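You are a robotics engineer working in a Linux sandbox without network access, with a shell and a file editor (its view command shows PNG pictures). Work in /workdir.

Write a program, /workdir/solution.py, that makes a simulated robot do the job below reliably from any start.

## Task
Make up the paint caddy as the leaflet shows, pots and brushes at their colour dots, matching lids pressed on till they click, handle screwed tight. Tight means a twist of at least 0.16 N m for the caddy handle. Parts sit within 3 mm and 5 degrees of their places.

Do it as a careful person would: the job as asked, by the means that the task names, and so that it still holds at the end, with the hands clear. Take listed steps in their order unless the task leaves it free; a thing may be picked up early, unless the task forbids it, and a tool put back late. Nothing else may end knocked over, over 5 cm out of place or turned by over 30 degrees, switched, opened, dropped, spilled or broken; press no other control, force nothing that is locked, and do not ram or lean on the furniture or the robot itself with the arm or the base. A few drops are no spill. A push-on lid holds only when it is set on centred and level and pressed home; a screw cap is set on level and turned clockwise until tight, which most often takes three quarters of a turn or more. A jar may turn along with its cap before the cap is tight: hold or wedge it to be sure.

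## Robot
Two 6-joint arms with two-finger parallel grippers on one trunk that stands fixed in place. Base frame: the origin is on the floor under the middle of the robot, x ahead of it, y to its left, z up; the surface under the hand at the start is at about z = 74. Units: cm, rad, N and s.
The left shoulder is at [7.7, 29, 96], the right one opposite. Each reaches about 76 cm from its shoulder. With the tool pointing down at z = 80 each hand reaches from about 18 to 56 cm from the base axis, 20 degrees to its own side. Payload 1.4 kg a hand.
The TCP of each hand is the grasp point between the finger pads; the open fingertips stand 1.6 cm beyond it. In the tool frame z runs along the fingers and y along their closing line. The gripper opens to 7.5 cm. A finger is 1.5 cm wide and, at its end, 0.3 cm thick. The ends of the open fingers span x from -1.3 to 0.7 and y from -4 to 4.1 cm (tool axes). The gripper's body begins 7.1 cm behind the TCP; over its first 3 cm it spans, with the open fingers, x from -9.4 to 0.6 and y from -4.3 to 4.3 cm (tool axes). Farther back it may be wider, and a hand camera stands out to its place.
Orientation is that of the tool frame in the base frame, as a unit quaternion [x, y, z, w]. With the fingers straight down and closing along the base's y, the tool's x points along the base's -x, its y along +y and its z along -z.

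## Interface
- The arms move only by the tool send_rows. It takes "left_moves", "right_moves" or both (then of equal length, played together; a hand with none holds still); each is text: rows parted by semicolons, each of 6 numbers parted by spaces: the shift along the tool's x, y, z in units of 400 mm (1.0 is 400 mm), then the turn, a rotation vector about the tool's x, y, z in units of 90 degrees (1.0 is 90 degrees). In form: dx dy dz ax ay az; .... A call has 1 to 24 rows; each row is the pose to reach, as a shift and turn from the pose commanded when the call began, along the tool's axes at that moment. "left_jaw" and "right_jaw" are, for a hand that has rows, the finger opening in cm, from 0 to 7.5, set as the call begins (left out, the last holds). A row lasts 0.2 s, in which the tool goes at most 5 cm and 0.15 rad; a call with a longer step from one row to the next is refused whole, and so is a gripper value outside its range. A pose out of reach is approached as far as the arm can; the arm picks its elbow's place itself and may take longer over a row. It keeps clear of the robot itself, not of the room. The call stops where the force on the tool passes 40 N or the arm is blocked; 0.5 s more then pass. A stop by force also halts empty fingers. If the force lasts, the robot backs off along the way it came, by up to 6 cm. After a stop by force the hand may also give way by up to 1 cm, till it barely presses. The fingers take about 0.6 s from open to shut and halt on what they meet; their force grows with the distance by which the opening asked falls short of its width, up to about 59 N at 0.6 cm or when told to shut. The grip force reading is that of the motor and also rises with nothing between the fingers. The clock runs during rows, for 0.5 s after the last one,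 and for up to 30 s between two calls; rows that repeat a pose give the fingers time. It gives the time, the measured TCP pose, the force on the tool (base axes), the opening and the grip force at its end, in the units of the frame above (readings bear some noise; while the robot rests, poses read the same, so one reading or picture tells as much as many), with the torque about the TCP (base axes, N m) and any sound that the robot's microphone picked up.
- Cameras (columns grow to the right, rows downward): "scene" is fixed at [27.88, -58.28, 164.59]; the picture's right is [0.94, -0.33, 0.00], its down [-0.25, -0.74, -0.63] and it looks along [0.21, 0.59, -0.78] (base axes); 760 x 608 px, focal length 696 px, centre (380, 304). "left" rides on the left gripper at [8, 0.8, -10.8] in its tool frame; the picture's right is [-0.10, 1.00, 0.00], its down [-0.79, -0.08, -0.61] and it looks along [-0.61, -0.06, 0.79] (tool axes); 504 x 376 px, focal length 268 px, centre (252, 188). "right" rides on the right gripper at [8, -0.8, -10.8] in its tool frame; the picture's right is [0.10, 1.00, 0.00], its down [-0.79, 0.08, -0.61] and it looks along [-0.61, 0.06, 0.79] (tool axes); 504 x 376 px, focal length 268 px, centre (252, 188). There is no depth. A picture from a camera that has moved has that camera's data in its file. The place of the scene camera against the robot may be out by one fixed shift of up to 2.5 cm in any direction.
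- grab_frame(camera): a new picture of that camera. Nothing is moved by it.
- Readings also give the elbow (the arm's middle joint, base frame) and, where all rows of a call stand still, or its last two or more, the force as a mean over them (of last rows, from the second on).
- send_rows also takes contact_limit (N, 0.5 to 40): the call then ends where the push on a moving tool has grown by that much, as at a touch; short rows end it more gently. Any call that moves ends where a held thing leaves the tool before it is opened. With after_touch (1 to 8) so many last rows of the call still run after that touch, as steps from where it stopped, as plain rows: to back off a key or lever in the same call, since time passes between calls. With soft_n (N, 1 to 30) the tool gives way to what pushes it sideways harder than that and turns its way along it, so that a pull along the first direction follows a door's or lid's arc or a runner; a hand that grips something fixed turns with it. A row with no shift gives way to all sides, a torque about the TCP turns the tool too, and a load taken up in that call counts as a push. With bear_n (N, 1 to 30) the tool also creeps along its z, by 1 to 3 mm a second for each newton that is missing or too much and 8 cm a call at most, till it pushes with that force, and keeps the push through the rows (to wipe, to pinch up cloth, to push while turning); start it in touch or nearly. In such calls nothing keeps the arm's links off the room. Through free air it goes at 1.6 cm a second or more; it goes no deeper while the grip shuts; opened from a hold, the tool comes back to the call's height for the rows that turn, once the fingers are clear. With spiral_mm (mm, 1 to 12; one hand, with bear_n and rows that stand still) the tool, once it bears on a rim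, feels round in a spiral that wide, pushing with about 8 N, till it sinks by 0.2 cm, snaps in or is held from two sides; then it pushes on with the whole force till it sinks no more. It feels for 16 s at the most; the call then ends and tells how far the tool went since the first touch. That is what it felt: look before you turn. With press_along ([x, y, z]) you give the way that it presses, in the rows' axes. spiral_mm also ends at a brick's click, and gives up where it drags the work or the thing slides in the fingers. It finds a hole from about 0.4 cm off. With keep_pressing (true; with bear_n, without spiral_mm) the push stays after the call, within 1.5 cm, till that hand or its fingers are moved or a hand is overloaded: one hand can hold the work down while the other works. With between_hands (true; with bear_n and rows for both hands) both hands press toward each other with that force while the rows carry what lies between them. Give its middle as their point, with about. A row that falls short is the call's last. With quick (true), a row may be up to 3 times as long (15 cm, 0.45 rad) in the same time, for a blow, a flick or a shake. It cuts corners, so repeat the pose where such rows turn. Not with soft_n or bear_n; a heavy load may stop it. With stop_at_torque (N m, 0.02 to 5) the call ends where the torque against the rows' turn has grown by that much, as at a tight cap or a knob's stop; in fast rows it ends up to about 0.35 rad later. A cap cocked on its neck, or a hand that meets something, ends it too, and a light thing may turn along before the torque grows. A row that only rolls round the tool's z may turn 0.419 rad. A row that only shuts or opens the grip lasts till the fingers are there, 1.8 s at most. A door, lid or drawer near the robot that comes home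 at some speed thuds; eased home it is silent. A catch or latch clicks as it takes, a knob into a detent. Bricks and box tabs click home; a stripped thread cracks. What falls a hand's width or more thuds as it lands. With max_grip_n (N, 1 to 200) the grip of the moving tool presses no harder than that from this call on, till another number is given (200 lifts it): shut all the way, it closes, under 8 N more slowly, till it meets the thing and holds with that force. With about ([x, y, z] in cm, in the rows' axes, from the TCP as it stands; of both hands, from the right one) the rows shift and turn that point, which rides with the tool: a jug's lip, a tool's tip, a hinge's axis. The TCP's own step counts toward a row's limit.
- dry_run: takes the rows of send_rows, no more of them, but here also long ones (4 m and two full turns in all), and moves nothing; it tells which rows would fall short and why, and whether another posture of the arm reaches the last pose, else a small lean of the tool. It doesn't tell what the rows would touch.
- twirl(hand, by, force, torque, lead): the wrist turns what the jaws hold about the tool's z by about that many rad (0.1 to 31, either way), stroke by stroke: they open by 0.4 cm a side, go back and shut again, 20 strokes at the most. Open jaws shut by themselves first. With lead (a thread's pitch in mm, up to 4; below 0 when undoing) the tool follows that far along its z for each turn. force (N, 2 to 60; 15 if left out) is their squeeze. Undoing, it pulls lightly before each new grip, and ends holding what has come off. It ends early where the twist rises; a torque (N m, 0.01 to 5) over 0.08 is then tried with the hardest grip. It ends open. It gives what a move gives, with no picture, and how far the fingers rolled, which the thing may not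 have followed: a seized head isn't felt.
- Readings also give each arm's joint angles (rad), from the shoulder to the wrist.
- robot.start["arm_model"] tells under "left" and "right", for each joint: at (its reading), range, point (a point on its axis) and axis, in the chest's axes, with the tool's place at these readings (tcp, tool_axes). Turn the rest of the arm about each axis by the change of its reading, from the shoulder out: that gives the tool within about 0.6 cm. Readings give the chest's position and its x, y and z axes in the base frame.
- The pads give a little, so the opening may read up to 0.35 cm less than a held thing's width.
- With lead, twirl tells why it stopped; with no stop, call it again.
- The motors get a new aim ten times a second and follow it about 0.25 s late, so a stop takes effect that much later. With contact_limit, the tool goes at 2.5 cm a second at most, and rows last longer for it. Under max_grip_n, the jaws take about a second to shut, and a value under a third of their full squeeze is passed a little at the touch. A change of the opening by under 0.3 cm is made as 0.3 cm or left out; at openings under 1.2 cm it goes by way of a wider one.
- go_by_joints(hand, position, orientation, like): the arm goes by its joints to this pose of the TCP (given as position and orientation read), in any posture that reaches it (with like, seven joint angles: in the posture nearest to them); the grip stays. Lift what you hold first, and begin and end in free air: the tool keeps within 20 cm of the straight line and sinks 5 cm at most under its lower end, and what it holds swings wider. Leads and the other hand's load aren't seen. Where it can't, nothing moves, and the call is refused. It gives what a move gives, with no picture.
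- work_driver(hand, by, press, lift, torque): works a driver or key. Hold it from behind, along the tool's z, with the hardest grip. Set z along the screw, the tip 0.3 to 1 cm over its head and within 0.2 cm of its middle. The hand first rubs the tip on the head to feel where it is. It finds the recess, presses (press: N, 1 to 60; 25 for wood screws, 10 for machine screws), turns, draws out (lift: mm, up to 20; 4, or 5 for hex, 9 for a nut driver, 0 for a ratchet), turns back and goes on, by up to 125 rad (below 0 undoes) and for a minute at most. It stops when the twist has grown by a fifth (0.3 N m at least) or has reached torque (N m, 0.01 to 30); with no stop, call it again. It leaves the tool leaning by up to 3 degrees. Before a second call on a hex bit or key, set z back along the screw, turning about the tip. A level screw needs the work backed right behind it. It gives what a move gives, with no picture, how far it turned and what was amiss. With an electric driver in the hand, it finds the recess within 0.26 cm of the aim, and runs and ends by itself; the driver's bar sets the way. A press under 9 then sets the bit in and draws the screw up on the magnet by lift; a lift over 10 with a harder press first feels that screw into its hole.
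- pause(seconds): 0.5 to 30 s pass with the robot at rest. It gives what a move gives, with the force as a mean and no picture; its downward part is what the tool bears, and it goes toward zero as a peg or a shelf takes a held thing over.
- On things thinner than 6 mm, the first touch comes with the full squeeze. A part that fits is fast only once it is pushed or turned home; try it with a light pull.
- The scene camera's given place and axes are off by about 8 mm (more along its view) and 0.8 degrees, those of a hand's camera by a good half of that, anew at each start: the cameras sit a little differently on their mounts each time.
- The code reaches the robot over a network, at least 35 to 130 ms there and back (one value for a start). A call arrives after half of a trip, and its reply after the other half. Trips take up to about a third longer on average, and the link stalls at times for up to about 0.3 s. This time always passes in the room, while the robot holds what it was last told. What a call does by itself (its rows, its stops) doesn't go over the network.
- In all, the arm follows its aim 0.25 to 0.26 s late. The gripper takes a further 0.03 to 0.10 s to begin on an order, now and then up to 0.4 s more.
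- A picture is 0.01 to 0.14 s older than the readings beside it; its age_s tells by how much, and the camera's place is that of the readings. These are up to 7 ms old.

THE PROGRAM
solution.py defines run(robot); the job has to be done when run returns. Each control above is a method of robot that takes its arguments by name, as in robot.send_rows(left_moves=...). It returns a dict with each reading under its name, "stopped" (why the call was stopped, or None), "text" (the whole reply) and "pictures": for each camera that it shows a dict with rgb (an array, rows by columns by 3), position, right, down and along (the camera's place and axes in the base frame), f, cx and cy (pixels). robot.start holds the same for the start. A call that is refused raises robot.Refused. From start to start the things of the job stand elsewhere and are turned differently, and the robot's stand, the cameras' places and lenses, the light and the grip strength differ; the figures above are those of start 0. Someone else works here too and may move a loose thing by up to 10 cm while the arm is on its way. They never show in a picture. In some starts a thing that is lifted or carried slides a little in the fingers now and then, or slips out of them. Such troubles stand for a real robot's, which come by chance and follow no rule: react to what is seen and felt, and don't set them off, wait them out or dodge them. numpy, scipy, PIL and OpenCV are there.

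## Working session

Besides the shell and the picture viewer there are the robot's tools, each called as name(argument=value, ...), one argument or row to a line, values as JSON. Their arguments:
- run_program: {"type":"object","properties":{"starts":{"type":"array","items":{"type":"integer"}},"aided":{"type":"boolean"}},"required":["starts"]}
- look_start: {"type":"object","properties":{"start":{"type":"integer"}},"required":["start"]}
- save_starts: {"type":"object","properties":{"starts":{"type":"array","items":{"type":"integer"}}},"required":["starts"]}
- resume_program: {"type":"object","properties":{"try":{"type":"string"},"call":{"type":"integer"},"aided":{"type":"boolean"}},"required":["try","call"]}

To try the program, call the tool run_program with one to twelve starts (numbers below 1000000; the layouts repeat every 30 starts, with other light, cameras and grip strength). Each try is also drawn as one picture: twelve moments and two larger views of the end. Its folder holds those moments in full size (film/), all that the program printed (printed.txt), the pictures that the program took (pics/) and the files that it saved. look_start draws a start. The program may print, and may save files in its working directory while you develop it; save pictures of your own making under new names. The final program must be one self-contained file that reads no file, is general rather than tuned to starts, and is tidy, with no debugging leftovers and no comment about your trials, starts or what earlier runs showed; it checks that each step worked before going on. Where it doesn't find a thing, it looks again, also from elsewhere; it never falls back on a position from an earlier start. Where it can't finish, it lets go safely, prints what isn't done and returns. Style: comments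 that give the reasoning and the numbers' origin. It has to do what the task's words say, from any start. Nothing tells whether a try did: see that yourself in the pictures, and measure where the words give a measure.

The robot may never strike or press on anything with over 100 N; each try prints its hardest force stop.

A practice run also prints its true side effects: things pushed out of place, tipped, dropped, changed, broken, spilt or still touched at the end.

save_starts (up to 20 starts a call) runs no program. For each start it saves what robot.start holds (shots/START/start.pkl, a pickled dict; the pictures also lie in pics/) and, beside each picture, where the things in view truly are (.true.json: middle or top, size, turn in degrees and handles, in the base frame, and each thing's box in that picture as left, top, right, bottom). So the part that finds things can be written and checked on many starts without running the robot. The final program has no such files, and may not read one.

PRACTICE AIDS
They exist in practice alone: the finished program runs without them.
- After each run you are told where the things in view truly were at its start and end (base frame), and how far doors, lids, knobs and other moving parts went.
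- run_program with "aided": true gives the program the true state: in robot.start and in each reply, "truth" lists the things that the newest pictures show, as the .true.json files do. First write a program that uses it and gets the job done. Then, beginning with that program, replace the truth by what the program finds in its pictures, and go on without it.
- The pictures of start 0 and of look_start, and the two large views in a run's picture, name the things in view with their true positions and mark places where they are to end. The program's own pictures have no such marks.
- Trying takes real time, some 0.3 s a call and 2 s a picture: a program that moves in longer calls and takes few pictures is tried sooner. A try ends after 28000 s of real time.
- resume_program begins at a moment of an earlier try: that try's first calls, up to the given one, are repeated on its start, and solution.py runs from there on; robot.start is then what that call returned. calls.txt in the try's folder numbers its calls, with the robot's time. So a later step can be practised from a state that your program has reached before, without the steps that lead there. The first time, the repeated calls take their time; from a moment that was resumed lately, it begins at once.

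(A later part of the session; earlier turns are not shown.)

```bash
cd /workdir/dev; cat src/47_find.py src/50_plan.py src/55_grasp.py
```

```text
# ---------------------------------------------------------------- finding things

# Hue (degrees) and saturation of the paints in opponent colours, once the table has been made grey.
HUES = {'red': (33, 0.6), 'orange': (53, 0.52), 'yellow': (78, 0.5), 'green': (165, 0.35), 'teal': (-147, 0.33),
        'blue': (-109, 0.52), 'purple': (-58, 0.27), 'brown': (39, 0.25)}
WORK_BOX = np.array([[-40.0, -64], [22, 56]])  # the table before the leaflet, in the caddy's axes


class Tones:
    """A picture's colours freed from its cast and exposure: the mat has brightness 1 and the bare table 1.5."""

    def __init__(self, view, caddy):
        grid = np.stack(np.meshgrid(np.arange(-32, 18, 1.5), np.arange(-56, 46, 1.5), [MAT - DECK]), -1).reshape(-1, 3)
        P = caddy.p + grid @ caddy.R.T
        P = P[view.shows(view.project(P)) & (caddy.inside(P, DECK_BOX) < -1) & ((P - view.p) @ view.R[:, 2] > 2)]
        ground = sample(view.rgb, view.project(P)) / np.where(caddy.ground(P) == MAT, 1, 1.5)[:, None]
        ground = ground[(np.ptp(ground, axis=1) < 0.45 * ground.mean(1)) & (ground.mean(1) > 50)]
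        grey = np.median(ground, 0) if len(ground) > 8 else np.full(3, 130.0)
        image = cv2.GaussianBlur(view.rgb, (0, 0), 0.8) / grey.astype(np.float32)
        opponent = image @ OPPONENT.T.astype(np.float32)
        self.light = image.mean(2)
        self.hue = deg(np.arctan2(opponent[..., 2], opponent[..., 1]))
        self.saturation = np.hypot(opponent[..., 1], opponent[..., 2]) / (1.73 * self.light + 0.02)
        dy, dx = np.gradient(opponent, axis=(0, 1))
        self.tensor = np.dstack([np.sum(dx * dx, 2), np.sum(dx * dy, 2), np.sum(dy * dy, 2)])
        self.maps = {}

    def like(self, colour):
        """0 to 1 for each pixel: how well it has that colour."""
        if colour not in self.maps:
            def ramp(x, zero, one):
                return np.clip((x - zero) / (one - zero), 0, 1)
            if colour in HUES:
                hue, saturation = HUES[colour]
                like = ramp(np.abs((self.hue - hue + 180) % 360 - 180), 16, 9) * ramp(self.saturation / saturation, 0.35, 0.65)
                if colour == 'brown':
                    like *= ramp(self.saturation, 0.48, 0.38) * ramp(self.light, 0.95, 0.75)
            else:
                low, high = {'black': ((0, 0.05), (0.62, 0.5)), 'grey': ((0.2, 0.3), (1.4, 1.15)), 'white': ((0.8, 1.15), (9, 8))}[colour]
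                like = ramp(self.saturation, 0.2, 0.12) * ramp(self.light, *low) * ramp(self.light, *high)
            self.maps[colour] = like.astype(np.float32)
        return self.maps[colour]

    def striking(self, colour):
        """What sets a thing of that colour off from its ground: the light of a white top, the dark of the beaker's mouth."""
        if colour == 'white':
            return self.like(colour) * np.clip(self.light - 1, 0, 0.9) * 2
        return self.like(colour) * np.clip(4.5 - 5 * self.light, 0, 1) if colour == 'grey' else self.like(colour)

    def rate(self, view, colour, uv, normals):
        """For outlines (any leading axes): the sum of each point's evidence, 0 to 1, and how many points are in view."""
        def pick(image, offset):
            at = np.rint(uv + offset * normals).astype(int)
            return image[np.clip(at[..., 1], 0, image.shape[0] - 1), np.clip(at[..., 0], 0, image.shape[1] - 1)]
        xx, xy, yy = np.moveaxis(pick(self.tensor, 0), -1, 0)
        across = xx * normals[:, 0] ** 2 + 2 * xy * normals[:, 0] * normals[:, 1] + yy * normals[:, 1] ** 2
        edge = np.sqrt(np.maximum(3 * across - 2 * (xx + yy), 0))  # nothing for an edge over 35 degrees askew
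        like = self.like(colour)
        value = edge / (edge + 0.012) * pick(like, -2.5)
        if colour not in ('white', 'grey'):
            value = value * (1 - 0.6 * pick(like, 2.5))
        shown = view.shows(uv)
        return np.sum(value * shown, -1), shown.sum(-1)


class Finder:
    """Finds things by colour and outline in pictures whose cameras' places are known."""

    def __init__(self, caddy):
        self.caddy = caddy

    def tones(self, view):
        if not hasattr(view, 'tones'):
            view.tones = Tones(view, self.caddy)
        return view.tones

    def spots(self, view, thing, near, radius):
        """Up to four points, at about the thing's height, where the picture has a blob of its colour and size."""
        cell, height = 0.35, {'brush': MAT + 7, 'beaker': MAT + 6}.get(thing.kind, MAT + thing.shape.half * 0.5)
        axis = np.arange(-radius - 5, radius + 5, cell)
        P = np.stack(np.meshgrid(near[0] + axis, near[1] + axis, [height]), -1)[:, :, 0]
        uv = view.project(P)
        shown = view.shows(uv) & ((P - view.p) @ view.R[:, 2] > 3)
        flat = sample(self.tones(view).striking(thing.colour), uv) * shown

        def mean(cm):
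            return cv2.GaussianBlur(flat, (0, 0), cm / cell) / (cv2.GaussianBlur(shown.astype(np.float32), (0, 0), cm / cell) + 0.05)
        size = 1.8 if thing.kind in ('brush', 'handle') else 1.1
        blob = mean(size) - mean(2.2 * size)
        peak = (blob == ndimage.maximum_filter(blob, 9)) & (blob > 0.035) & shown & (norm(P[..., :2] - near[:2], axis=-1) < radius)
        peak &= (self.caddy.inside(P, WORK_BOX) > 0) & (norm(P - view.p, axis=-1) < 55)
        return P[peak][np.argsort(-blob[peak])[:4]]

    def stances(self, thing, view, spot):
        """The ways in which the thing may rest about that spot: middle and axes."""
        shape, ray = thing.shape, spot - view.p
        anchor = {'beaker': 3.0, 'brush': -1.4}.get(thing.kind, 0)  # the height over its middle of what the spot shows

        def rest(axis, height, anchor=0.0):
            point = spot
            for _ in range(2):
                level = DECK if self.caddy.inside(point, DECK_BOX) > 0 else self.caddy.ground(point)
                point = view.p + ray * (level + height + anchor - view.p[2]) / ray[2]
            return point - anchor * UP, upright(axis)
        found = [rest(UP, shape.half, anchor)]
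        if thing.kind in ('pot', 'lid') and abs(self.caddy.inside(found[0][0], MAT_BOX)) < 3:
            # Half on the mat, it leans away from it by 15 to 28 degrees.
            p = found[0][0]
            away = min((self.caddy.R @ v for v in ring(1, 4)), key=lambda v: self.caddy.inside(p + v, MAT_BOX))
            found.append((view.p + ray * (MAT + shape.half - 0.3 - view.p[2]) / ray[2], upright(unit(UP + 0.38 * away))))
        if thing.kind != 'lid':
            rise = 0.065 if thing.kind == 'handle' else 0  # it lies on its knob and its foot
            found += [rest(unit(axis + rise * UP), shape.radius * 0.8 if thing.kind in ('handle', 'brush') else shape.radius)
                      for axis in ring(1, {'handle': 24, 'brush': 36}.get(thing.kind, 12))]
        return found

    def guesses(self, view, thing, spot):
        """The two stances whose outlines, shifted about the spot, suit the picture best."""
        scale = view.f / ((spot - view.p) @ view.R[:, 2])
        steps = np.linspace(-1, 1, 17) * max(1.8, 0.45 * thing.shape.half) * scale
        shifts = np.stack(np.meshgrid(steps, steps), -1).reshape(-1, 1, 2)
        found = []
        for p, R in self.stances(thing, view, spot):
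            P, normals, _ = thing.shape.outline(view, p, R)
            some = slice(None, None, len(P) // 30 + 1)
            value, count = self.tones(view).rate(view, thing.colour, view.project(P[some]) + shifts, normals[some])
            value = value / (count + 0.15 * len(P[some]) + 1)
            ray = view.R @ np.r_[(view.project(p) + shifts[value.argmax(), 0] - view.centre) / view.f, 1]
            found.append((value.max() + 0.05 * (R[2, 2] > 0.8), view.p + ray * (p[2] - view.p[2]) / ray[2], R))
        return [f for f in sorted(found, key=lambda f: -f[0])[:2] if f[0] > 0.3]

    def rating(self, views, thing, p, R):
        """The evidence for the thing at that pose, 0 to 1; few points in view count as little evidence."""
        total, count = 0, 12
        for view in views:
            P, normals, _ = thing.shape.outline(view, p, R)
            value, shown = self.tones(view).rate(view, thing.colour, view.project(P), normals)
            total, count = total + value, count + shown
        return total / count

    def seeing(self, views, p, things, most=4):
        """The nearest views that show the point p, with the given things hidden where they stand before it."""
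        views = [v for v in views if (p - v.p) @ v.R[:, 2] > 4 and v.shows(v.project(p + ring(1.5, 6) @ v.R.T)).sum() >= 2]
        views = sorted(views, key=lambda v: norm(p - v.p))[:most]
        deck = Box(self.caddy.p, self.caddy.R, (*DECK_BOX[0], MAT - DECK), (*DECK_BOX[1], 0)).hulls()
        for view in views:
            self.tones(view)
        return [v.covered([hull for t in things if norm((t.p - v.p)[:2]) < norm((p - v.p)[:2]) for hull in t.hulls()]
                          + (deck if self.behind_deck(v.p, p) else [])) for v in views]

    def behind_deck(self, eye, p):
        return self.caddy.inside(p, DECK_BOX) < 0 < self.caddy.inside(eye + (p - eye) * np.linspace(0, 1, 30)[:, None], DECK_BOX).max()

    def candidates(self, views, thing, near, radius, others):
        """Poses that the thing may have within `radius` of `near`, best first, as (rating, fit)."""
        guesses = []
        for view in views:
            self.tones(view)
            view = view.covered([hull for t in others for hull in t.hulls()])
            guesses += [guess for spot in self.spots(view, thing, near, radius) for guess in self.guesses(view, thing, spot)]
        found, tried = [], []
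        for _, p, R in sorted(guesses, key=lambda guess: -guess[0]):
            if len(tried) < 8 and not any(norm(p - q) < 1 and R[:, 2] @ axis > 0.97 for q, axis in tried):
                tried.append((p, R[:, 2]))
                seeing = self.seeing(views, p, others)
                tilt = 2 if R[2, 2] > 0.99 else 8
                fit = align(seeing, thing.shape.outline, p, R, spread((1, 1, 0.3), (tilt, tilt, 12)), (7, 5, 3, 2))
                found.append((self.rating(seeing, thing, fit.p, fit.R), fit))
        return sorted(found, key=lambda f: -f[0])

    def assign(self, views, wanted, near, radius, known):
        """Gives each wanted thing its best pose, the surest first, so that no two claim the same spot."""
        known = list(known)
        for plain in (False, True):  # paints first: they are the surest, and then hide what lies behind them
            group = [t for t in wanted if (t.colour not in HUES) == plain]
            found = [(rating, t, fit) for t in group for rating, fit in self.candidates(views, t, near, radius, known)]
            for rating, thing, fit in sorted(found, key=lambda f: -f[0]):
                if rating > 0.4 and thing not in known and all(t.distance(fit.p) > 0.5 for t in known):
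                    thing.p, thing.R, thing.rating = fit.p, fit.R, rating
                    known.append(thing)
        return [t for t in wanted if t not in known]


PAINTS = ('red', 'yellow', 'white', 'black', 'green', 'blue')
BRUSHES = ('orange', 'purple', 'teal')
KIT = ([('pot', c) for c in PAINTS] + [('lid', c) for c in PAINTS] + [('brush', c) for c in BRUSHES]
       + [('beaker', 'grey'), ('handle', 'brown')])


# ---------------------------------------------------------------- keeping clear

class Box:
    def __init__(self, p, R, low, high, ground=False):
        self.p, self.R, self.half = p + R @ (np.add(low, high) / 2), R, np.subtract(high, low) / 2
        self.size, self.ground = norm(self.half), ground

    def distance(self, P):
        d = np.abs((P - self.p) @ self.R) - self.half
        return norm(np.maximum(d, 0), axis=-1) + np.minimum(d.max(-1), 0)

    def hulls(self):
        return [self.p + (np.array(list(itertools.product((-1, 1), repeat=3))) * self.half) @ self.R.T]


class Ball:
    def __init__(self, p, size):
        self.p, self.size = p, size

    def distance(self, P):
        return norm(P - self.p, axis=-1) - self.size


def hand_balls(arm, gap, load=True):
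    """The hand and what it holds as balls (x, y, z, radius) in tool axes."""
    camera = arm.mount[0] - arm.mount[1][:, 2] * 1.3
    balls = [np.c_[finger(side, gap), np.zeros(len(FINGER))] for side in (-1, 1)] + [np.c_[PALM, np.zeros(len(PALM))]]
    balls.append([(-4.4, 0, -11, 3.3), (-4.4, 0, -15, 3.3), (-4.4, 0, -18, 3.5), (*camera, 1.7), (5, 0, -12.4, 1), (2, 0, -12.4, 1)])
    if load and arm.load:
        balls.append(arm.load.balls(*arm.load.held))
    return np.vstack(balls)


def arm_balls(arm, q):
    """Wrist, forearm and elbow as middles and radii; the wrist's motor stands out 9 cm along its axis."""
    axes, points, _, _ = arm.chain(q)
    elbow, hinge, wrist, out = points[..., 2, :], points[..., 3, :], points[..., 4, :], -axes[..., 4, :]
    middles = [wrist + 3 * out, wrist + 7 * out, hinge] + [elbow + t * (hinge - elbow) for t in (0, 0.25, 0.5, 0.75)]
    return np.stack(middles, -2), np.array([3.6, 3.6, 5, 6, 4.5, 4.5, 4.5])


def clearance(arm, q, balls, obstacles, reaching=0.0):
    """The least distance (cm) of hand and arm from the obstacles, for each row of readings q.

    When `reaching` for something, the fingertips count as that much farther from the ground than they are.
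    """
    q = np.nan_to_num(q)
    p, R = arm.pose(q)
    middles, radii = arm_balls(arm, q)
    P = np.concatenate([p[..., None, :] + balls[:, :3] @ np.swapaxes(R, -1, -2), middles], -2)
    radii = np.r_[balls[:, 3], radii]
    grace = np.r_[reaching * (balls[:, 2] > -2), np.zeros(middles.shape[-2])]
    least = np.minimum((P[..., 2] - radii + grace).min(-1) - TABLE, 6)
    low, high = P.reshape(-1, 3).min(0), P.reshape(-1, 3).max(0)
    for obstacle in obstacles:
        if norm(obstacle.p - np.clip(obstacle.p, low, high)) < obstacle.size + 9:
            least = np.minimum(least, (obstacle.distance(P) - radii + grace * getattr(obstacle, 'ground', 0)).min(-1))
    return least


def between(a, b, count):
    return a[..., None, :] + (b - a)[..., None, :] * (np.arange(1, count + 1) / count)[:, None]


def route(arm, goal, obstacles, gap, wanted=2.0):
    """Readings from the present posture to `goal`: straight in joint space where that is clear, else by two via points."""
    balls = hand_balls(arm, gap)
    start = arm.q
    ends = clearance(arm, np.array([start, goal]), balls, obstacles)

    def shortfall(corners):
        # Near its ends the way can't be clearer than they are; from there the room asked for grows with the distance.
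        path = np.concatenate([between(a, b, count) for a, b, count in corners], -2)
        tcp = arm.pose(path)[0]
        asked = wanted
        for end, room in zip((start, goal), ends):
            asked = np.minimum(asked, room - 0.2 + 0.25 * norm(tcp - arm.pose(end)[0], axis=-1))
        return np.maximum(asked - clearance(arm, path, balls, obstacles), 0).max(-1)

    def rows(a, b):
        return between(a, b, int(max(norm(arm.pose(a)[0] - arm.pose(b)[0]) / 3, np.abs(b - a).max() / 0.11)) + 1)

    if shortfall([(start, goal, 2 * len(rows(start, goal)))]) <= 0:
        return rows(start, goal)
    random = np.random.default_rng(0)
    best = (np.inf,)
    for wide in (0.4, 0.8, 1.3, 2):
        vias = []
        for end, other in ((start, goal), (goal, start)):
            p, R = arm.pose(end + (other - end) * random.uniform(0, 0.4, (40, 1)) * random.integers(0, 2, (40, 1)))
            back = unit(np.r_[(arm.kin.base - arm.pose(end)[0])[:2], 0])
            p = p + wide * (random.uniform(2, 14, (40, 1)) * UP + random.uniform(0, 8, (40, 1)) * back + random.normal(0, 1.5, (40, 3)))
            vias.append(arm.readings_for(p, R))
        a, b = (via[(arm.kin.margin(vias[0]) > 0.03) & (arm.kin.margin(vias[1]) > 0.03)] for via in vias)
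        if len(a):
            short = shortfall([(start + 0 * a, a, 6), (a, b, 14), (b, goal + 0 * b, 6)])
            cost = 20 * short + norm(a - start, axis=1) + norm(b - a, axis=1) + norm(goal - b, axis=1)
            i = cost.argmin()
            if cost[i] < best[0]:
                best = cost[i], short[i], a[i], b[i]
            if best[1] <= 0:
                break
    if len(best) == 1 or best[1] > 0.6 * wanted:
        raise Trouble('no clear way for the %s arm' % arm.side)
    _, _, a, b = best
    return np.vstack([rows(start, a), rows(a, b), rows(b, goal)])


# ---------------------------------------------------------------- choosing grasps

# All things are round, so a grasp is just how far the fingers lean from the thing's axis (0: from its top, 90: from
# its side); from which side they come (the azimuth) is free, at picking and again at placing.
LEANS = np.arange(-60, 241, 5)
AZIMUTHS = np.arange(0, 360, 10)
Grip = collections.namedtuple('Grip', 'pad height width force lean lift')
# The thing's axis passes through the point `pad` (tool axes) at `height` over its middle. Then its width (cm), the
# squeeze (N), the lean that suits it best and how far it is lifted at first (cm).
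GRIPS = {
    'pot': Grip((0.1, 0, 0.8), 0.7, 3.6, 35, 20, 5),
    'lid': Grip((0.3, 0, 1.25), 0.03, 4.0, 30, 20, 4),
    'beaker': Grip((0.1, 0, 0.7), 1.9, 5.0, 25, 35, 5),
    'brush': Grip((0.1, 0, 0.7), -1.0, 0.9, 50, 65, 6),
    'handle': Grip((0.1, 0, 0.7), 3.9, 3.1, 45, 45, 4),
}
OPENING = 1.6  # how much wider than the thing the fingers come down


def in_hand(thing, lean):
    """The thing's middle and axes in tool axes, for any array of leans."""
    grip = GRIPS[thing.kind]
    R = np.swapaxes(aim(0, lean), -1, -2)
    return grip.pad - grip.height * R[..., 2], R


def way_out(R):
    """The direction in which the open hand comes and goes: half up, half along the fingers."""
    return unit(UP - R[..., 2])


def postures(arm, thing, p, R, obstacles, tilt=0):
    """For each lean, the cost of the best way to hold the thing at p and R (infinite if there is none) and its azimuth.

    It also has to be possible to come and go, to lift the thing, and to lean it toward the hand by `tilt` degrees.
    """
    grip = GRIPS[thing.kind]
    held = in_hand(thing, LEANS)[0][:, None]
    axes = R @ aim(AZIMUTHS, LEANS[:, None])
    tilted = R @ aim(AZIMUTHS, LEANS[:, None] + tilt)
    tcp = p - apply(axes, held)
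    possible = (axes[..., 2, 2] < 0.1) & (np.abs(axes[..., 2, 1]) < 0.55)  # not from below, and closing about level
    possible &= np.array([thing.balls(*in_hand(thing, lean))[:, 2].min() > -4.3 for lean in LEANS])[:, None]  # clear of the palm
    tcp, axes, tilted = tcp[possible], axes[possible], tilted[possible]
    q = arm.readings_for(np.stack([tcp, tcp + 2 * way_out(axes), tcp + 5 * way_out(axes), tcp + grip.lift * UP, tcp + 2.5 * UP]),
                         np.stack([axes] * 4 + [tilted]))
    margin = arm.kin.margin(q).min(0)
    room, good = np.zeros(len(tcp)), margin > 0.05
    if good.any():
        room[good] = clearance(arm, q[:, good], hand_balls(arm, grip.width + OPENING, False), obstacles, 0.9).min(0)
    cost = np.full(possible.shape, np.inf)
    # The arm's model is best near the middle of the wrist's range, and a level closing line slips least.
    cost[possible] = np.where(good & (room > 0.4), 3 * np.maximum(1 - margin / 0.22, 0) ** 2 + 4 * np.maximum(1 - room / 1.4, 0) ** 2
                              + (q[0, :, 4] / 0.9) ** 2 + (q[0, :, 5] / 2) ** 2 + (axes[:, 2, 1] / 0.4) ** 2, np.inf)
    return cost.min(1), AZIMUTHS[cost.argmin(1)]


Hop = collections.namedtuple('Hop', 'arm lean start end p R last')  # `start` and `end` are azimuths
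REGRASP = 3.0  # the cost of setting a thing down on the way


def plan(arms, thing, goal, tilt, obstacles, rests):
    """The first hop of the cheapest way to the pose `goal`; rests() gives the poses where it may be set down between."""
    liking = ((LEANS - GRIPS[thing.kind].lean) / 30) ** 2  # for the last hop, which has to be exact
    stops = [(thing.p, thing.R), goal]
    tables = [[postures(arm, thing, *stops[i], obstacles, (0, tilt)[i]) for arm in arms] for i in (0, 1)]
    for more in (None, rests):
        if more:
            stops += more()
            tables += [[postures(arm, thing, *stop, obstacles) for arm in arms] for stop in stops[2:]]
        cost = np.array([[table[0] for table in row] for row in tables])
        cost[1] += liking
        hops = (cost[:, None] + cost[None]).reshape(len(stops), len(stops), -1)
        left = np.where(np.arange(len(stops)) == 1, 0, np.inf)  # the cost from each stop to the goal
        steps = hops.min(-1) + REGRASP + 0.02 * norm(np.array([s[0] for s in stops])[:, None] - [s[0] for s in stops], axis=-1)
        for _ in range(3):
            left = np.minimum(left, (steps + left).min(1))
        total = (steps[0] + left)[1:]
        if total.min() < 2 * REGRASP + 1.5 or more and np.isfinite(total.min()):
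            stop = total.argmin() + 1
            side, i = np.unravel_index(hops[0, stop].argmin(), cost[0].shape)
            if DEBUG: print(thing.name, 'plan %.1f' % total.min(), arms[side].side, LEANS[i], tables[0][side][1][i], tables[stop][side][1][i], stop == 1 or stops[stop][0].round(0))
            return Hop(arms[side], LEANS[i], tables[0][side][1][i], tables[stop][side][1][i], *stops[stop], stop == 1)
    raise Trouble('no way to take the %s' % thing.name)
```

```bash
cd /workdir/dev; cat src/70_bench.py src/80_skills.py; cat log.py aid.py expF.py env.py t32.py
```

```text
# ---------------------------------------------------------------- the work place

class Bench:
    """What is known of the work place, and the arms' ways through it."""

    def __init__(self, robot):
        self.robot = robot
        self.arms = {side: Arm(robot, side) for side in ('left', 'right')}
        self.caddy = None
        self.things = {(kind, colour): Thing(kind, colour) for kind, colour in KIT}
        self.rack = []
        self.finder = None
        self.surveyed = False

    def other(self, arm):
        return self.arms['left' if arm.side == 'right' else 'right']

    def fixtures(self):
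        # The robot's own shelf reaches to x = 15 and z = 91.
        found = [Box(np.zeros(3), np.eye(3), (-20, -45, 60), (16, 45, 92))]
        if self.caddy:
            c = self.caddy
            found.append(Box(c.p, c.R, (*DECK_BOX[0], -4), (*DECK_BOX[1], 0), ground=True))
            found.append(Box(c.p, c.R, (*MAT_BOX[0], -6), (*MAT_BOX[1], MAT - DECK), ground=True))
            found.append(Box(c.p, c.R, (22, -50, -4), (40, 50, 40)))  # the leaflet's stand behind the mat
            found += [Ball(c.at(STUD, DECK + 0.8), 0.5), Ball(c.at(PEG, MAT + 0.9), 0.45)]
        if not self.surveyed:  # anything as tall as a brush may stand anywhere
            found.append(Box(np.zeros(3), np.eye(3), (18, -80, 60), (90, 80, MAT + 17)))
        return found + self.rack

    def loose(self, but=()):
        return [thing for thing in self.things.values() if thing.p is not None and thing.held is None and thing not in but]

    def obstacles(self, arm, but=()):
        other = self.other(arm)
        p, R = other.pose()
        found = [Ball(p + R @ b[:3], b[3]) for b in np.array([(-1, 0, -1, 5), (-4, 0, -8, 8), (-4, 0, -15, 5), (8, 0, -12, 3)])]
        found += [Ball(middle, radius + 1) for middle, radius in zip(*arm_balls(other, other.q))]
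        if other.load:
            other.load.p, other.load.R = other.load_pose()
            found.append(other.load)
        return found + self.fixtures() + self.loose(but)

    def travel(self, arm, goal, jaw=None, but=()):
        gap = arm.gap if jaw is None else max(jaw, arm.gap)
        path = route(arm, goal, self.obstacles(arm, but), gap)
        arm.move(path, jaw=jaw)

    def park(self, arm):
        """Draws the arm back to its own side, clear of the other's work and of the table."""
        side = np.sign(arm.kin.base[1])
        goal = arm.kin.solve(arm.kin.base + [24, 16 * side, 5], aim(35 * side, 5))
        if np.abs(goal - arm.q).max() > 0.1:
            self.travel(arm, goal)

    def viewpoint(self, arm, target, distance, slope, swing=0, roll=0, room=2.5, hiding=()):
        """Readings at which the camera sees `target` in the free half of its picture, from about that distance, that
        many degrees off the vertical and that far round from the line to the shoulder."""
        radial = deg(np.arctan2(*(target - arm.kin.base)[1::-1]))
        grid = np.stack(np.meshgrid(np.arange(-60, 61, 15), np.arange(-30, 41, 6), (-10, 0, 10), (0.85, 1, 1.15, 1.35, 1.6), indexing='ij'), -1).reshape(-1, 4)
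        sight = unit(arm.mount[1] @ [0, -0.2, 1])  # 11 degrees above the picture's middle, as the fingers fill the bottom
        R = aim(radial + swing + grid[:, 0], slope - deg(np.arccos(sight[2])) + grid[:, 1], roll + grid[:, 2])
        q = arm.readings_for(target - R @ arm.mount[0] - (R @ sight) * distance * grid[:, 3:], R)
        cost = (grid[:, 0] / 30) ** 2 + (grid[:, 1] / 14) ** 2 + (grid[:, 2] / 15) ** 2 + (np.log(grid[:, 3]) / 0.22) ** 2
        order = [i for i in np.argsort(cost + 1000 * (arm.kin.margin(q) < 0.06))[:240]]
        for some in np.array_split(order, 6):
            good = (arm.kin.margin(q[some]) >= 0.06) & (clearance(arm, q[some], hand_balls(arm, arm.gap), self.obstacles(arm)) > room)
            rays = target + (R[some] @ sight)[:, None] * -np.arange(1.5, 0.8 * distance, 0.7)[:, None]
            good &= np.min([o.distance(rays).min(1) for o in hiding] + [np.ones(len(some))], 0) > 0.4
            if good.any():
                return q[some][good][0]
        raise Trouble('no place to look from')

    def look(self, arm, rough=False):
        """A picture; where it shows the caddy, it also refines the arm's model."""
        view = arm.look()
        view.caddy = self.caddy
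        if self.caddy:
            free = view.covered(self.blocking())
            fit = self.caddy.measure(free, False)
            if rough and fit.matched < 0.8 * fit.visible:
                fit = max(fit, self.caddy.measure(free, True), key=lambda fit: fit.matched)
            if fit.matched > max(50, 0.6 * fit.visible):
                arm.note(view, fit, self.caddy.p, self.caddy.R)
                arm.locate(view)
                # What the model still misses is the same for the caddy and the hand in this picture, and drops out.
                free.p, free.R = view.p, view.R
                view.caddy = copy.copy(self.caddy)
                view.caddy.p, view.caddy.R = align([free], self.caddy.outline, self.caddy.p, self.caddy.R, spread(0.15, 0.25), (3, 2, 2), 7)[:2]
            if DEBUG > 1: print('  look', arm.side, fit.matched, fit.visible, (view.caddy.at((0,0)) - self.caddy.p).round(2))
        return view

    def blocking(self, but=()):
        for arm in self.arms.values():
            if arm.load:
                arm.load.p, arm.load.R = arm.load_pose()
        return [hull for thing in self.things.values() if thing.p is not None and thing not in but for hull in thing.hulls()]

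    def find_caddy(self):
        """Looks for the caddy from the scene camera and, if an arm is in the way, from the hands."""
        left, right = self.arms.values()
        for arm, y in ((None, 0), (left, 15), (right, -10), (left, 35), (right, -30)):
            if arm:
                self.park(self.other(arm))
                self.travel(arm, self.viewpoint(arm, np.array([50, y, DECK]), 42, 35))
            view = arm.look() if arm else View(self.robot.grab_frame(camera='scene')['pictures']['scene'])
            score, xy, heading = Caddy.search(view, (50, 0), 45, rad(np.arange(-180, 180, 6)))
            caddy = Caddy(xy, heading)
            fit = caddy.measure(view, True)
            if score > 0.4 and fit.matched > max(200, 0.7 * fit.visible):
                ray = fit.p - view.p
                self.caddy = Caddy((view.p + ray * (DECK - view.p[2]) / ray[2])[:2], np.arctan2(fit.R[1, 0], fit.R[0, 0]))
                self.finder = Finder(self.caddy)
                return
        raise Trouble('the caddy is not to be seen')

    def calibrate(self, arm):
        """Looks at the caddy in postures that differ in every joint, with the fingers at several openings."""
        self.park(self.other(arm))
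        middle = self.caddy.at(DECK_BOX.mean(0))
        views = []
        for distance, slope, swing, roll, jaw in ((40, 35, 0, 0, 7.5), (36, 30, 40, 15, 3.5), (34, 55, 20, -20, 0.0),
                                                  (36, 35, -40, -10, 5.5), (42, 60, -15, 20, 1.5), (32, 45, 0, 0, 0.0)):
            self.travel(arm, self.viewpoint(arm, middle, distance, slope, swing, roll), jaw)
            views.append(self.look(arm, rough=True))
            if len(views) in (1, 4, 6):
                arm.fit_fingers(views)
        if len(arm.sightings) < 4:
            raise Trouble('the %s hand does not see the caddy well enough' % arm.side)
        return views

    def scan(self, arm):
        """Pictures of the arm's half of the table, each part of it from two directions at least."""
        self.park(self.other(arm))
        side = np.sign(arm.kin.base[1])
        views = []
        for x, y, slope, swing in ((-20, 12, 15, 0), (-22, 34, 15, 0), (-6, 40, 30, -25), (10, 34, 42, 20), (10, 22, 42, -25), (-6, 22, 25, 25)):
            try:
                self.travel(arm, self.viewpoint(arm, self.caddy.at((x, side * y - 4), MAT), 34, slope, side * swing), 0)
            except Trouble:
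                continue
            views.append(self.look(arm))
        return views


# ---------------------------------------------------------------- handling

class Hands(Bench):
    """Picking up, carrying and putting in."""

    def rests(self, thing):
        """Poses on free, flat ground where the thing can be set down to be taken anew."""
        caddy, size = self.caddy, thing.size
        P = np.stack(np.meshgrid(np.arange(27, 54, 4.0), np.arange(-45, 56, 4.0), [0.0]), -1).reshape(-1, 3)
        P[:, 2] = caddy.ground(P)
        others = [o for o in self.fixtures() + self.loose([thing]) if not getattr(o, 'ground', False)]
        room = np.min([o.distance(P + UP) for o in others] + [-caddy.inside(P, DECK_BOX), np.abs(caddy.inside(P, MAT_BOX)) + 1.5], 0)
        spots = []
        for p in P[np.argsort(-room)][:np.sum(room > size + 2)]:
            if all(norm(p - spot) > 9 for spot in spots):
                spots.append(p)
        poses = []
        if thing.kind in ('pot', 'lid', 'beaker'):
            poses += [(p + thing.shape.half * UP, np.eye(3)) for p in spots]
        if thing.R[2, 2] < 0.7 or not poses:
            poses += [(p + height * UP, R) for p in spots for height, R in thing.lying(12)]
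        return poses

    def set_down(self, arm, p, R, azimuth):
        R = R @ rot('z', rad(azimuth))
        self.travel(arm, arm.path(*arm.tool_for(p + 3 * UP, R)))
        self.feel(arm, self.look(arm))
        arm.move(arm.line(*arm.tool_for(p + 0.5 * UP, R)))
        arm.press(arm.line(*arm.tool_for(p - 0.1 * UP, R), 0.3), arm.load.held[0], -1.5 * UP)
        if DEBUG: print('  down', (arm.load_pose()[0] - p).round(2))
        self.let_go(arm)

    def approach(self, arm, p, R, jaw=None, but=(), back=5.0):
        self.travel(arm, arm.path(p + back * way_out(R), R), jaw, but)

    def pick(self, arm, thing, lean, azimuth):
        grip = GRIPS[thing.kind]
        held = in_hand(thing, np.array(lean))

        def tool():
            R = thing.R @ aim(azimuth, lean)
            return thing.p - R @ held[0], R
        self.approach(arm, *tool(), jaw=min(grip.width + OPENING + 1, 7.5))
        view = self.look(arm)
        views = [view.covered(self.blocking([thing]))]
        fit = align(views, thing.shape.outline, thing.p, thing.R, spread((0.3, 0.3, 0.1), 2), (7, 5, 3, 2, 2))
        if DEBUG: print('  pre', fit.matched, fit.visible, (fit.p - thing.p).round(2), 'rating %.2f' % self.finder.rating(views, thing, fit.p, fit.R))
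        thing.p, thing.R = fit.p, fit.R
        p, R = tool()
        arm.move(arm.line(p + 1.5 * way_out(R), R), jaw=grip.width + OPENING)
        arm.move(arm.line(p, R))
        arm.trim(np.zeros(3), p, 0.12, 2)
        if DEBUG: print('  at', (arm.pose()[0] - p).round(2))
        arm.grip(0, max_grip_n=grip.force)
        arm.send([arm.command] * 3)
        if DEBUG: print('  gap', arm.gap, arm.reply[arm.side + '_gripper_force'])
        p, R = arm.pose()
        thing.held, arm.load = ((R.T @ (thing.p - p)) * [1, 0, 1], held[1]), thing
        arm.move(arm.line(p + grip.lift * UP, R))
        self.feel(arm, self.look(arm))

    def feel(self, arm, view, beside=None):
        """Measures how the load lies in the fingers, from the hand's own picture and maybe one of the other hand's."""
        thing = arm.load
        views = [view.seen_from(*view.tool)]
        if beside:
            # The caddy, which both pictures show, ties them together.
            tool = view.caddy.local(view.tool[0]), view.caddy.R.T @ view.tool[1]
            views.append(beside.seen_from(beside.caddy.p, beside.caddy.R).seen_from(*tool))
        (p, R), prior = thing.held, spread((0.5, 0.3 if beside else 0.1, 0.5), (3, 8, 3))
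        fit = align(views, thing.shape.outline, p, R, prior, (4, 3, 2, 2))
        if fit.matched < 0.85 * fit.visible:
            # It may have slid along the pads, or turned between them.
            pad = np.array(GRIPS[thing.kind].pad)
            starts = [(pad + rot('y', rad(angle)) @ (p - pad) + slide * R[:, 2], rot('y', rad(angle)) @ R)
                      for angle in (0, -7, 7, -16, 16) for slide in (0, -0.4, 0.3)]
            fit = max([fit] + [align(views, thing.shape.outline, *start, prior, (7, 5, 3, 2, 2)) for start in starts],
                      key=lambda fit: fit.matched / (fit.visible + 10))
        if DEBUG: print('  held', fit.matched, fit.visible, (fit.p - thing.held[0]).round(2), deg(rotvec(fit.R @ thing.held[1].T)).round(1))
        thing.held = fit.p, fit.R

    def let_go(self, arm):
        thing = arm.load
        thing.p, thing.R = arm.load_pose()
        arm.relax()
        arm.load = thing.held = None
        arm.grip(GRIPS[thing.kind].width + 1.0)
        arm.send([arm.command] * 2)
        p, R = arm.pose()
        arm.move(arm.line(p + 4 * way_out(R), R))

    def sink(self, arm, xy, azimuth, radius, tilt=10):
        """Puts a flat-bottomed round thing into a well that is hardly wider."""
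        thing = arm.load
        r, half = thing.shape.radius, thing.shape.half
        R = self.caddy.R @ rot('z', rad(azimuth))
        ahead = R[:, 0]
        edge = np.array([-r, 0, -half])  # the near edge of its bottom, which is lowest when it leans toward the hand

        def tool(caddy, inside, height, lean):
            axes = R @ rot('y', -rad(lean))
            return arm.tool_for(caddy.at(xy, DECK + height) + (inside - radius) * ahead - axes @ edge, axes)
        self.travel(arm, arm.path(*tool(self.caddy, 0.4, 3, tilt)))
        view = self.look(arm)
        self.feel(arm, view)
        caddy, point = view.caddy, thing.held[0] + thing.held[1] @ edge
        arm.move(arm.line(*tool(caddy, 0.4, 0.5, tilt)))
        goal = caddy.at(xy) + (0.4 - radius) * ahead
        arm.trim(point, goal, 0.1)

        def where():
            p, axes = arm.load_pose()
            at = (p + axes @ edge - caddy.at(xy)) @ R + [radius, 0, 0]
            return at.round(2), deg(rotvec(R.T @ axes)).round(1)
        if DEBUG: print('  over', *where())
        depth = 1.4
        for steps, down, back in ((((0.4, 0.2, tilt), (0.4, -0.1, tilt), (0.4, -0.3, tilt)), 1.5, 0),
                                  (((0.3, -0.35, tilt), (0.2, -0.4, tilt), (0.1, -0.5, tilt), (0.1, -0.6, tilt)), 2.5, 1.5),
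                                  (((0.1, -0.7, 0.7 * tilt), (0.1, -0.8, 0.4 * tilt), (0.05, -1.0, 0), (0.05, -depth, 0)), 2.5, 0.5)):
            path = np.array([arm.path(*tool(caddy, *step)) for step in steps])
            arm.press(path, point, -down * UP - back * ahead)
            if DEBUG > 1: print('  in', *where())
        if DEBUG: print('  in', *where())
        return -where()[0][2] > depth - 0.5

    def cap(self, arm, xy, azimuth, offset=(0, 0), tilt=0):
        lid = arm.load
        R = self.caddy.R @ rot('z', rad(azimuth))
        seat = 80.25

        def tool(caddy, height, lean=0):
            return arm.tool_for(caddy.at(xy, seat + height) + R @ np.r_[offset, 0], R @ rot('y', rad(lean)))
        self.travel(arm, arm.path(*tool(self.caddy, 3.0)))
        view = self.look(arm)
        self.feel(arm, view)
        caddy, point = view.caddy, lid.held[0]

        def where():
            p, axes = arm.load_pose()
            return ((p - caddy.at(xy, seat)) @ R).round(2), deg(rotvec(R.T @ axes)).round(1), np.round(arm.reply[arm.side + '_force'])
        arm.move(arm.line(*tool(caddy, 1.2, tilt)))
        arm.trim(point, caddy.at(xy) + R @ np.r_[offset, 0], 0.06)
        if DEBUG: print('  over', *where()); self.look(arm); tell(self, self.robot, ('lid', lid.colour), xy)
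        for force, heights in ((1, (0.9, 0.6, 0.3, 0.3)), (3, (0.3, 0.2, 0.2))):
            arm.press(np.array([arm.path(*tool(caddy, h, tilt)) for h in heights]), point, -force * UP)
            if DEBUG: print('  on', force, *where())
        if DEBUG: self.look(arm); tell(self, self.robot, ('lid', lid.colour), xy)
        for force in (7, 11, 15, 20, 25, 31):
            arm.heard = ''
            F = np.r_[np.linspace(3, force, 6)[1:], force, force, force, np.linspace(force, 3, 4)[1:]]
            arm.press(np.tile(arm.path(*tool(caddy, 0, tilt)), (len(F), 1)), point, -F[:, None] * UP)
            sound = [l for l in arm.heard.split('\n') if not l.startswith(('left', 'right', 'chest', 'clock'))]
            if DEBUG: print('  on', force, *where(), sound or '')
            if 'click' in arm.heard:
                break


import pickle, time
class Logged:
    def __init__(s,robot): s.r=robot; s.start=robot.start; s.Refused=robot.Refused; s.log=[]; s.note=None
    def __getattr__(s,name):
        def f(**kw):
            r=getattr(s.r,name)(**kw)
            q={k:v for k,v in r.items() if k!='pictures'}; q['pictures']={c:{a:b for a,b in p.items() if a!='rgb'} for c,p in r['pictures'].items()}
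            s.log.append(dict(call=name,kw=kw,r=q,note=s.note,t=time.time())); return r
        return f
    def save(s,**kw): pickle.dump(dict(start=s.start,log=s.log,**kw),open('log.pkl','wb'))

ORG=np.array([54.7,29.4,DECK])
def tname(n): return tuple(n.replace('paint pot','pot').replace('pot lid','lid').replace('paintbrush','brush').replace('rinse','grey').replace('caddy','brown').split()[::-1])
def truths(robot):
    T={}
    for r in [robot.start]+[l['r'] for l in robot.log]:
        tr=r.get('truth') or []
        if isinstance(tr,dict): tr=tr.get('things',sum([v if isinstance(v,list) else v['things'] for v in tr.values()],[]))
        for t in tr: T[tname(t['name'])]=t
    return T
def world(b,robot):
    if not hasattr(b,'off'): b.off=truths(robot)['brush','orange']['centre'][1]
    return lambda c: b.caddy.p+b.caddy.R@(np.array(c)-ORG-[0,b.off,0])
def tell(b,robot,key,xy=None):
    t=truths(robot)[key]; p=b.caddy.local(world(b,robot)(t['centre']))
    print('  TRUE',key,(p-np.r_[xy if xy is not None else (0,0),0]).round(2),'tilt',t['tilt'],'yaw',t['yaw'],t['foot_top_z'])
def fromtruth(b,robot):
    W=world(b,robot)
    for k,t in truths(robot).items():
        th=b.things[k]; th.p=W(t['centre']); y=rad(t['yaw']); tl=rad(t['tilt'])
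        th.R=np.eye(3) if t['tilt']<8 else upright(np.array([np.sin(tl)*np.cos(y),np.sin(tl)*np.sin(y),np.cos(tl)]))
    b.surveyed=True
    b.rack=[Box(b.caddy.at((6.5,-29.4),MAT),b.caddy.R,(-1.5,-6,0),(1.5,6,3))]
def keep(b,robot):
    robot.save(caddy=(b.caddy.p,b.caddy.R),arms={s:dict(errors=a.errors,sightings=a.sightings,mount=a.mount,ff=tuple(a.finger_fit or ()),trail=a.trail) for s,a in b.arms.items()},views=getattr(b,'kept',[]))
_look=Bench.look
def look_(self,arm,rough=False):
    v=_look(self,arm,rough)
    self.__dict__.setdefault('kept',[]).append((arm.side,dict(rgb=v.rgb.astype(np.uint8),hidden=v.hidden,p=v.p,R=v.R,f=v.f,centre=v.centre,gap=v.gap,tool=v.tool,state=v.state,call=len(self.robot.log),
        load=arm.load and (arm.load.kind,arm.load.colour,arm.load.held),things={k:(t.p,t.R) for k,t in self.things.items()})))
    return v
Bench.look=look_
def retruth(b,robot,th):
    t=truths(robot)[th.kind,th.colour]; th.p=world(b,robot)(t['centre']); y=rad(t['yaw']); tl=rad(t['tilt'])
    if t['tilt']<8: th.R=np.eye(3)
    elif t['tilt']<45:
        away=min((b.caddy.R@v for v in ring(1,4)),key=lambda v:b.caddy.inside(th.p+v,MAT_BOX)); th.R=upright(np.cos(tl)*UP+np.sin(tl)*away)
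def bring(b,robot,th,goal,tilt):
    for _ in range(5):
        retruth(b,robot,th)
        h=plan(list(b.arms.values()),th,goal,tilt,b.fixtures()+b.loose([th]),lambda:b.rests(th))
        b.park(b.other(h.arm))
        R=th.R@aim(h.start,h.lean); b.approach(h.arm,th.p,R,7.0); b.look(h.arm); p=th.p.copy(); retruth(b,robot,th)
        if norm(p-th.p)>1: print('  MOVED',th.p-p); continue
        b.pick(h.arm,th,h.lean,h.start)
        if h.last: return h
        b.set_down(h.arm,h.p,h.R,h.end); b.look(h.arm)
def setup(b,robot):
    b.find_caddy()
    for s in ('right','left'): b.calibrate(b.arms[s])
    a=b.arms['left']; b.travel(a,b.viewpoint(a,b.caddy.at((-8,28),MAT),42,20)); b.look(a)
    b.travel(a,b.viewpoint(a,b.caddy.at((8,24),MAT),34,40)); b.look(a)
    a=b.arms['right']; b.travel(a,b.viewpoint(a,b.caddy.at((-10,-30),MAT),42,20)); b.look(a)
    fromtruth(b,robot)

DEBUG=1
def _run(robot):
    np.set_printoptions(precision=2,suppress=True,linewidth=200)
    robot=Logged(robot); b=Hands(robot)
    try:
        b.find_caddy()
        for s in ('right','left'): b.calibrate(b.arms[s]); print(len(b.scan(b.arms[s])))
        b.park(b.arms['left']); sc=robot.grab_frame(camera='scene')['pictures']['scene']; pickle.dump(sc,open('scene.pkl','wb'))
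    except Exception:
        import traceback; traceback.print_exc()
    finally: keep(b,robot)
def run(robot):
    import contextlib
    with open('out.txt','w',buffering=1) as f, contextlib.redirect_stdout(f), contextlib.redirect_stderr(f): _run(robot)
import sys,glob,pickle,time,json
for f in sorted(glob.glob('/workdir/dev/src/[1-8]*.py')): exec(compile(open(f).read(),f,'exec'))
from truths import truth
np.set_printoptions(precision=2,suppress=True,linewidth=200)
DEBUG=0
class Rb:
    def __init__(s,st): s.start=st
def mkview(d):
    v=View.__new__(View); v.__dict__.update(d); v.rgb=v.rgb.astype(np.float32); return v
def loadrun(d):
    L=pickle.load(open(d+'/log.pkl','rb')); b=Bench(Rb(L['start']))
    b.caddy=Caddy(L['caddy'][0][:2],rotvec(L['caddy'][1])[2])
    for s,a in b.arms.items():
        A=L['arms'][s]; a.errors=A['errors']; a.sightings=A['sightings']; a.finger_fit=Fit(*A['ff']) if A['ff'] else None
    return L,b
ORG=np.array([54.7,29.4,DECK])
def survey(d):
    st=int(d.split('start')[1]); T=truth(st); L,b=loadrun(d); X=pickle.load(open(d+'/re.pkl','rb'))
    for s,a in b.arms.items(): a.errors=X['arms'][s]['errors']; a.sightings=X['arms'][s]['sightings']
    off=T['orange paintbrush']['centre'][1]
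    for t in T.values(): t['p']=b.caddy.p+b.caddy.R@(np.array(t['centre'])-ORG-[0,off,0])
    T={n.replace('paint pot','pot').replace('pot lid','lid').replace('paintbrush','brush').replace('rinse','grey').replace('caddy','brown'):t for n,t in T.items()}
    V=[]
    for s,vd in X['V']: v=mkview(vd); v.arm=b.arms[s]; V.append(v)
    return b,V,T
RUNS=sorted(glob.glob('/workdir/runs/009*')+glob.glob('/workdir/runs/010*'))
def kept(d):
    L,b=loadrun(d if '/' in d else glob.glob('/workdir/runs/'+d)[0]); V=[]
    for s,vd in L['views']: v=mkview(vd); v.arm=b.arms[s]; V.append(v)
    b.finder=Finder(b.caddy)
    return L,b,V
def draw(v,outl=(),k=1,box=None):
    im=v.rgb.clip(0,255).astype(np.uint8); x0,y0,x1,y1=box or (0,0,im.shape[1],im.shape[0])
    M=np.array([[1/k,0,x0-.5+.5/k],[0,1/k,y0-.5+.5/k]])
    im=cv2.warpAffine(im,M,(int((x1-x0)*k),int((y1-y0)*k)),flags=cv2.INTER_CUBIC|cv2.WARP_INVERSE_MAP)
    for P in outl:
        uv=v.project(P); sh=v.shows(uv)
        for (x,y),s in zip((uv-[x0,y0]+.5)*k-.5,sh): cv2.circle(im,(int(round(x)),int(round(y))),1 if k>1 else 0,(255,0,255) if s else (0,255,255),-1)
    return im
def sheet(ims,n=4,name='m'):
    ims=list(ims)
    while len(ims)%n: ims.append(0*ims[0])
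    cv2.imwrite('/workdir/v/%s.png'%name,np.vstack([np.hstack(ims[i:i+n]) for i in range(0,len(ims),n)])[...,::-1])
def tname(n): return tuple(n.replace('paint pot','pot').replace('pot lid','lid').replace('paintbrush','brush').replace('rinse','grey').replace('caddy','brown').split()[::-1])
def truthat(L,b,call=None):
    T={}
    for r in [L['start']]+[l['r'] for l in L['log'][:call]]:
        for t in r.get('truth') or []: T[tname(t['name'])]=dict(t)
    off=[t for t in L['start']['truth'] if t['name']=='orange paintbrush'][0]['centre'][1]
    for t in T.values(): t['p']=b.caddy.p+b.caddy.R@(np.array(t['centre'])-ORG-[0,off,0])
    return T
from env import *
from multiprocessing import Pool
def one(d):
    L,b,V=kept(d); T=truthat(L,b)
    for v in V: v.arm.locate(v)
    t0=time.time(); things=list(b.things.values())
    miss=b.finder.assign(V,things,b.caddy.at((-9,-4)),65,[])
    out=[d.split('_')[-1]+' %.0fs'%(time.time()-t0)]; rs=[]
    for k,th in b.things.items():
        t=T.get(k)
        if th.p is None: out.append('MISS '+th.name); continue
        rs.append('%.2f'%th.rating)
        if not t: out.append('(%s %s %.0f r%.2f)'%(th.name,b.caddy.local(th.p).round(0),deg(np.arccos(th.R[2,2])),th.rating)); continue
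        e=norm(th.p-t['p']); tl=deg(np.arccos(th.R[2,2]))
        if e>.5 or abs(tl-t['tilt'])>8: out.append('%s e%.1f tilt %.0f/%d r%.2f'%(th.name,e,tl,t['tilt'],th.rating))
    return ' | '.join(out)+'\n     '+' '.join(rs)
if __name__=='__main__':
    cv2.setNumThreads(1)
    with Pool(2) as p:
        for r in p.imap(one,sorted(glob.glob('/workdir/runs/'+sys.argv[1]))): print(r)
```

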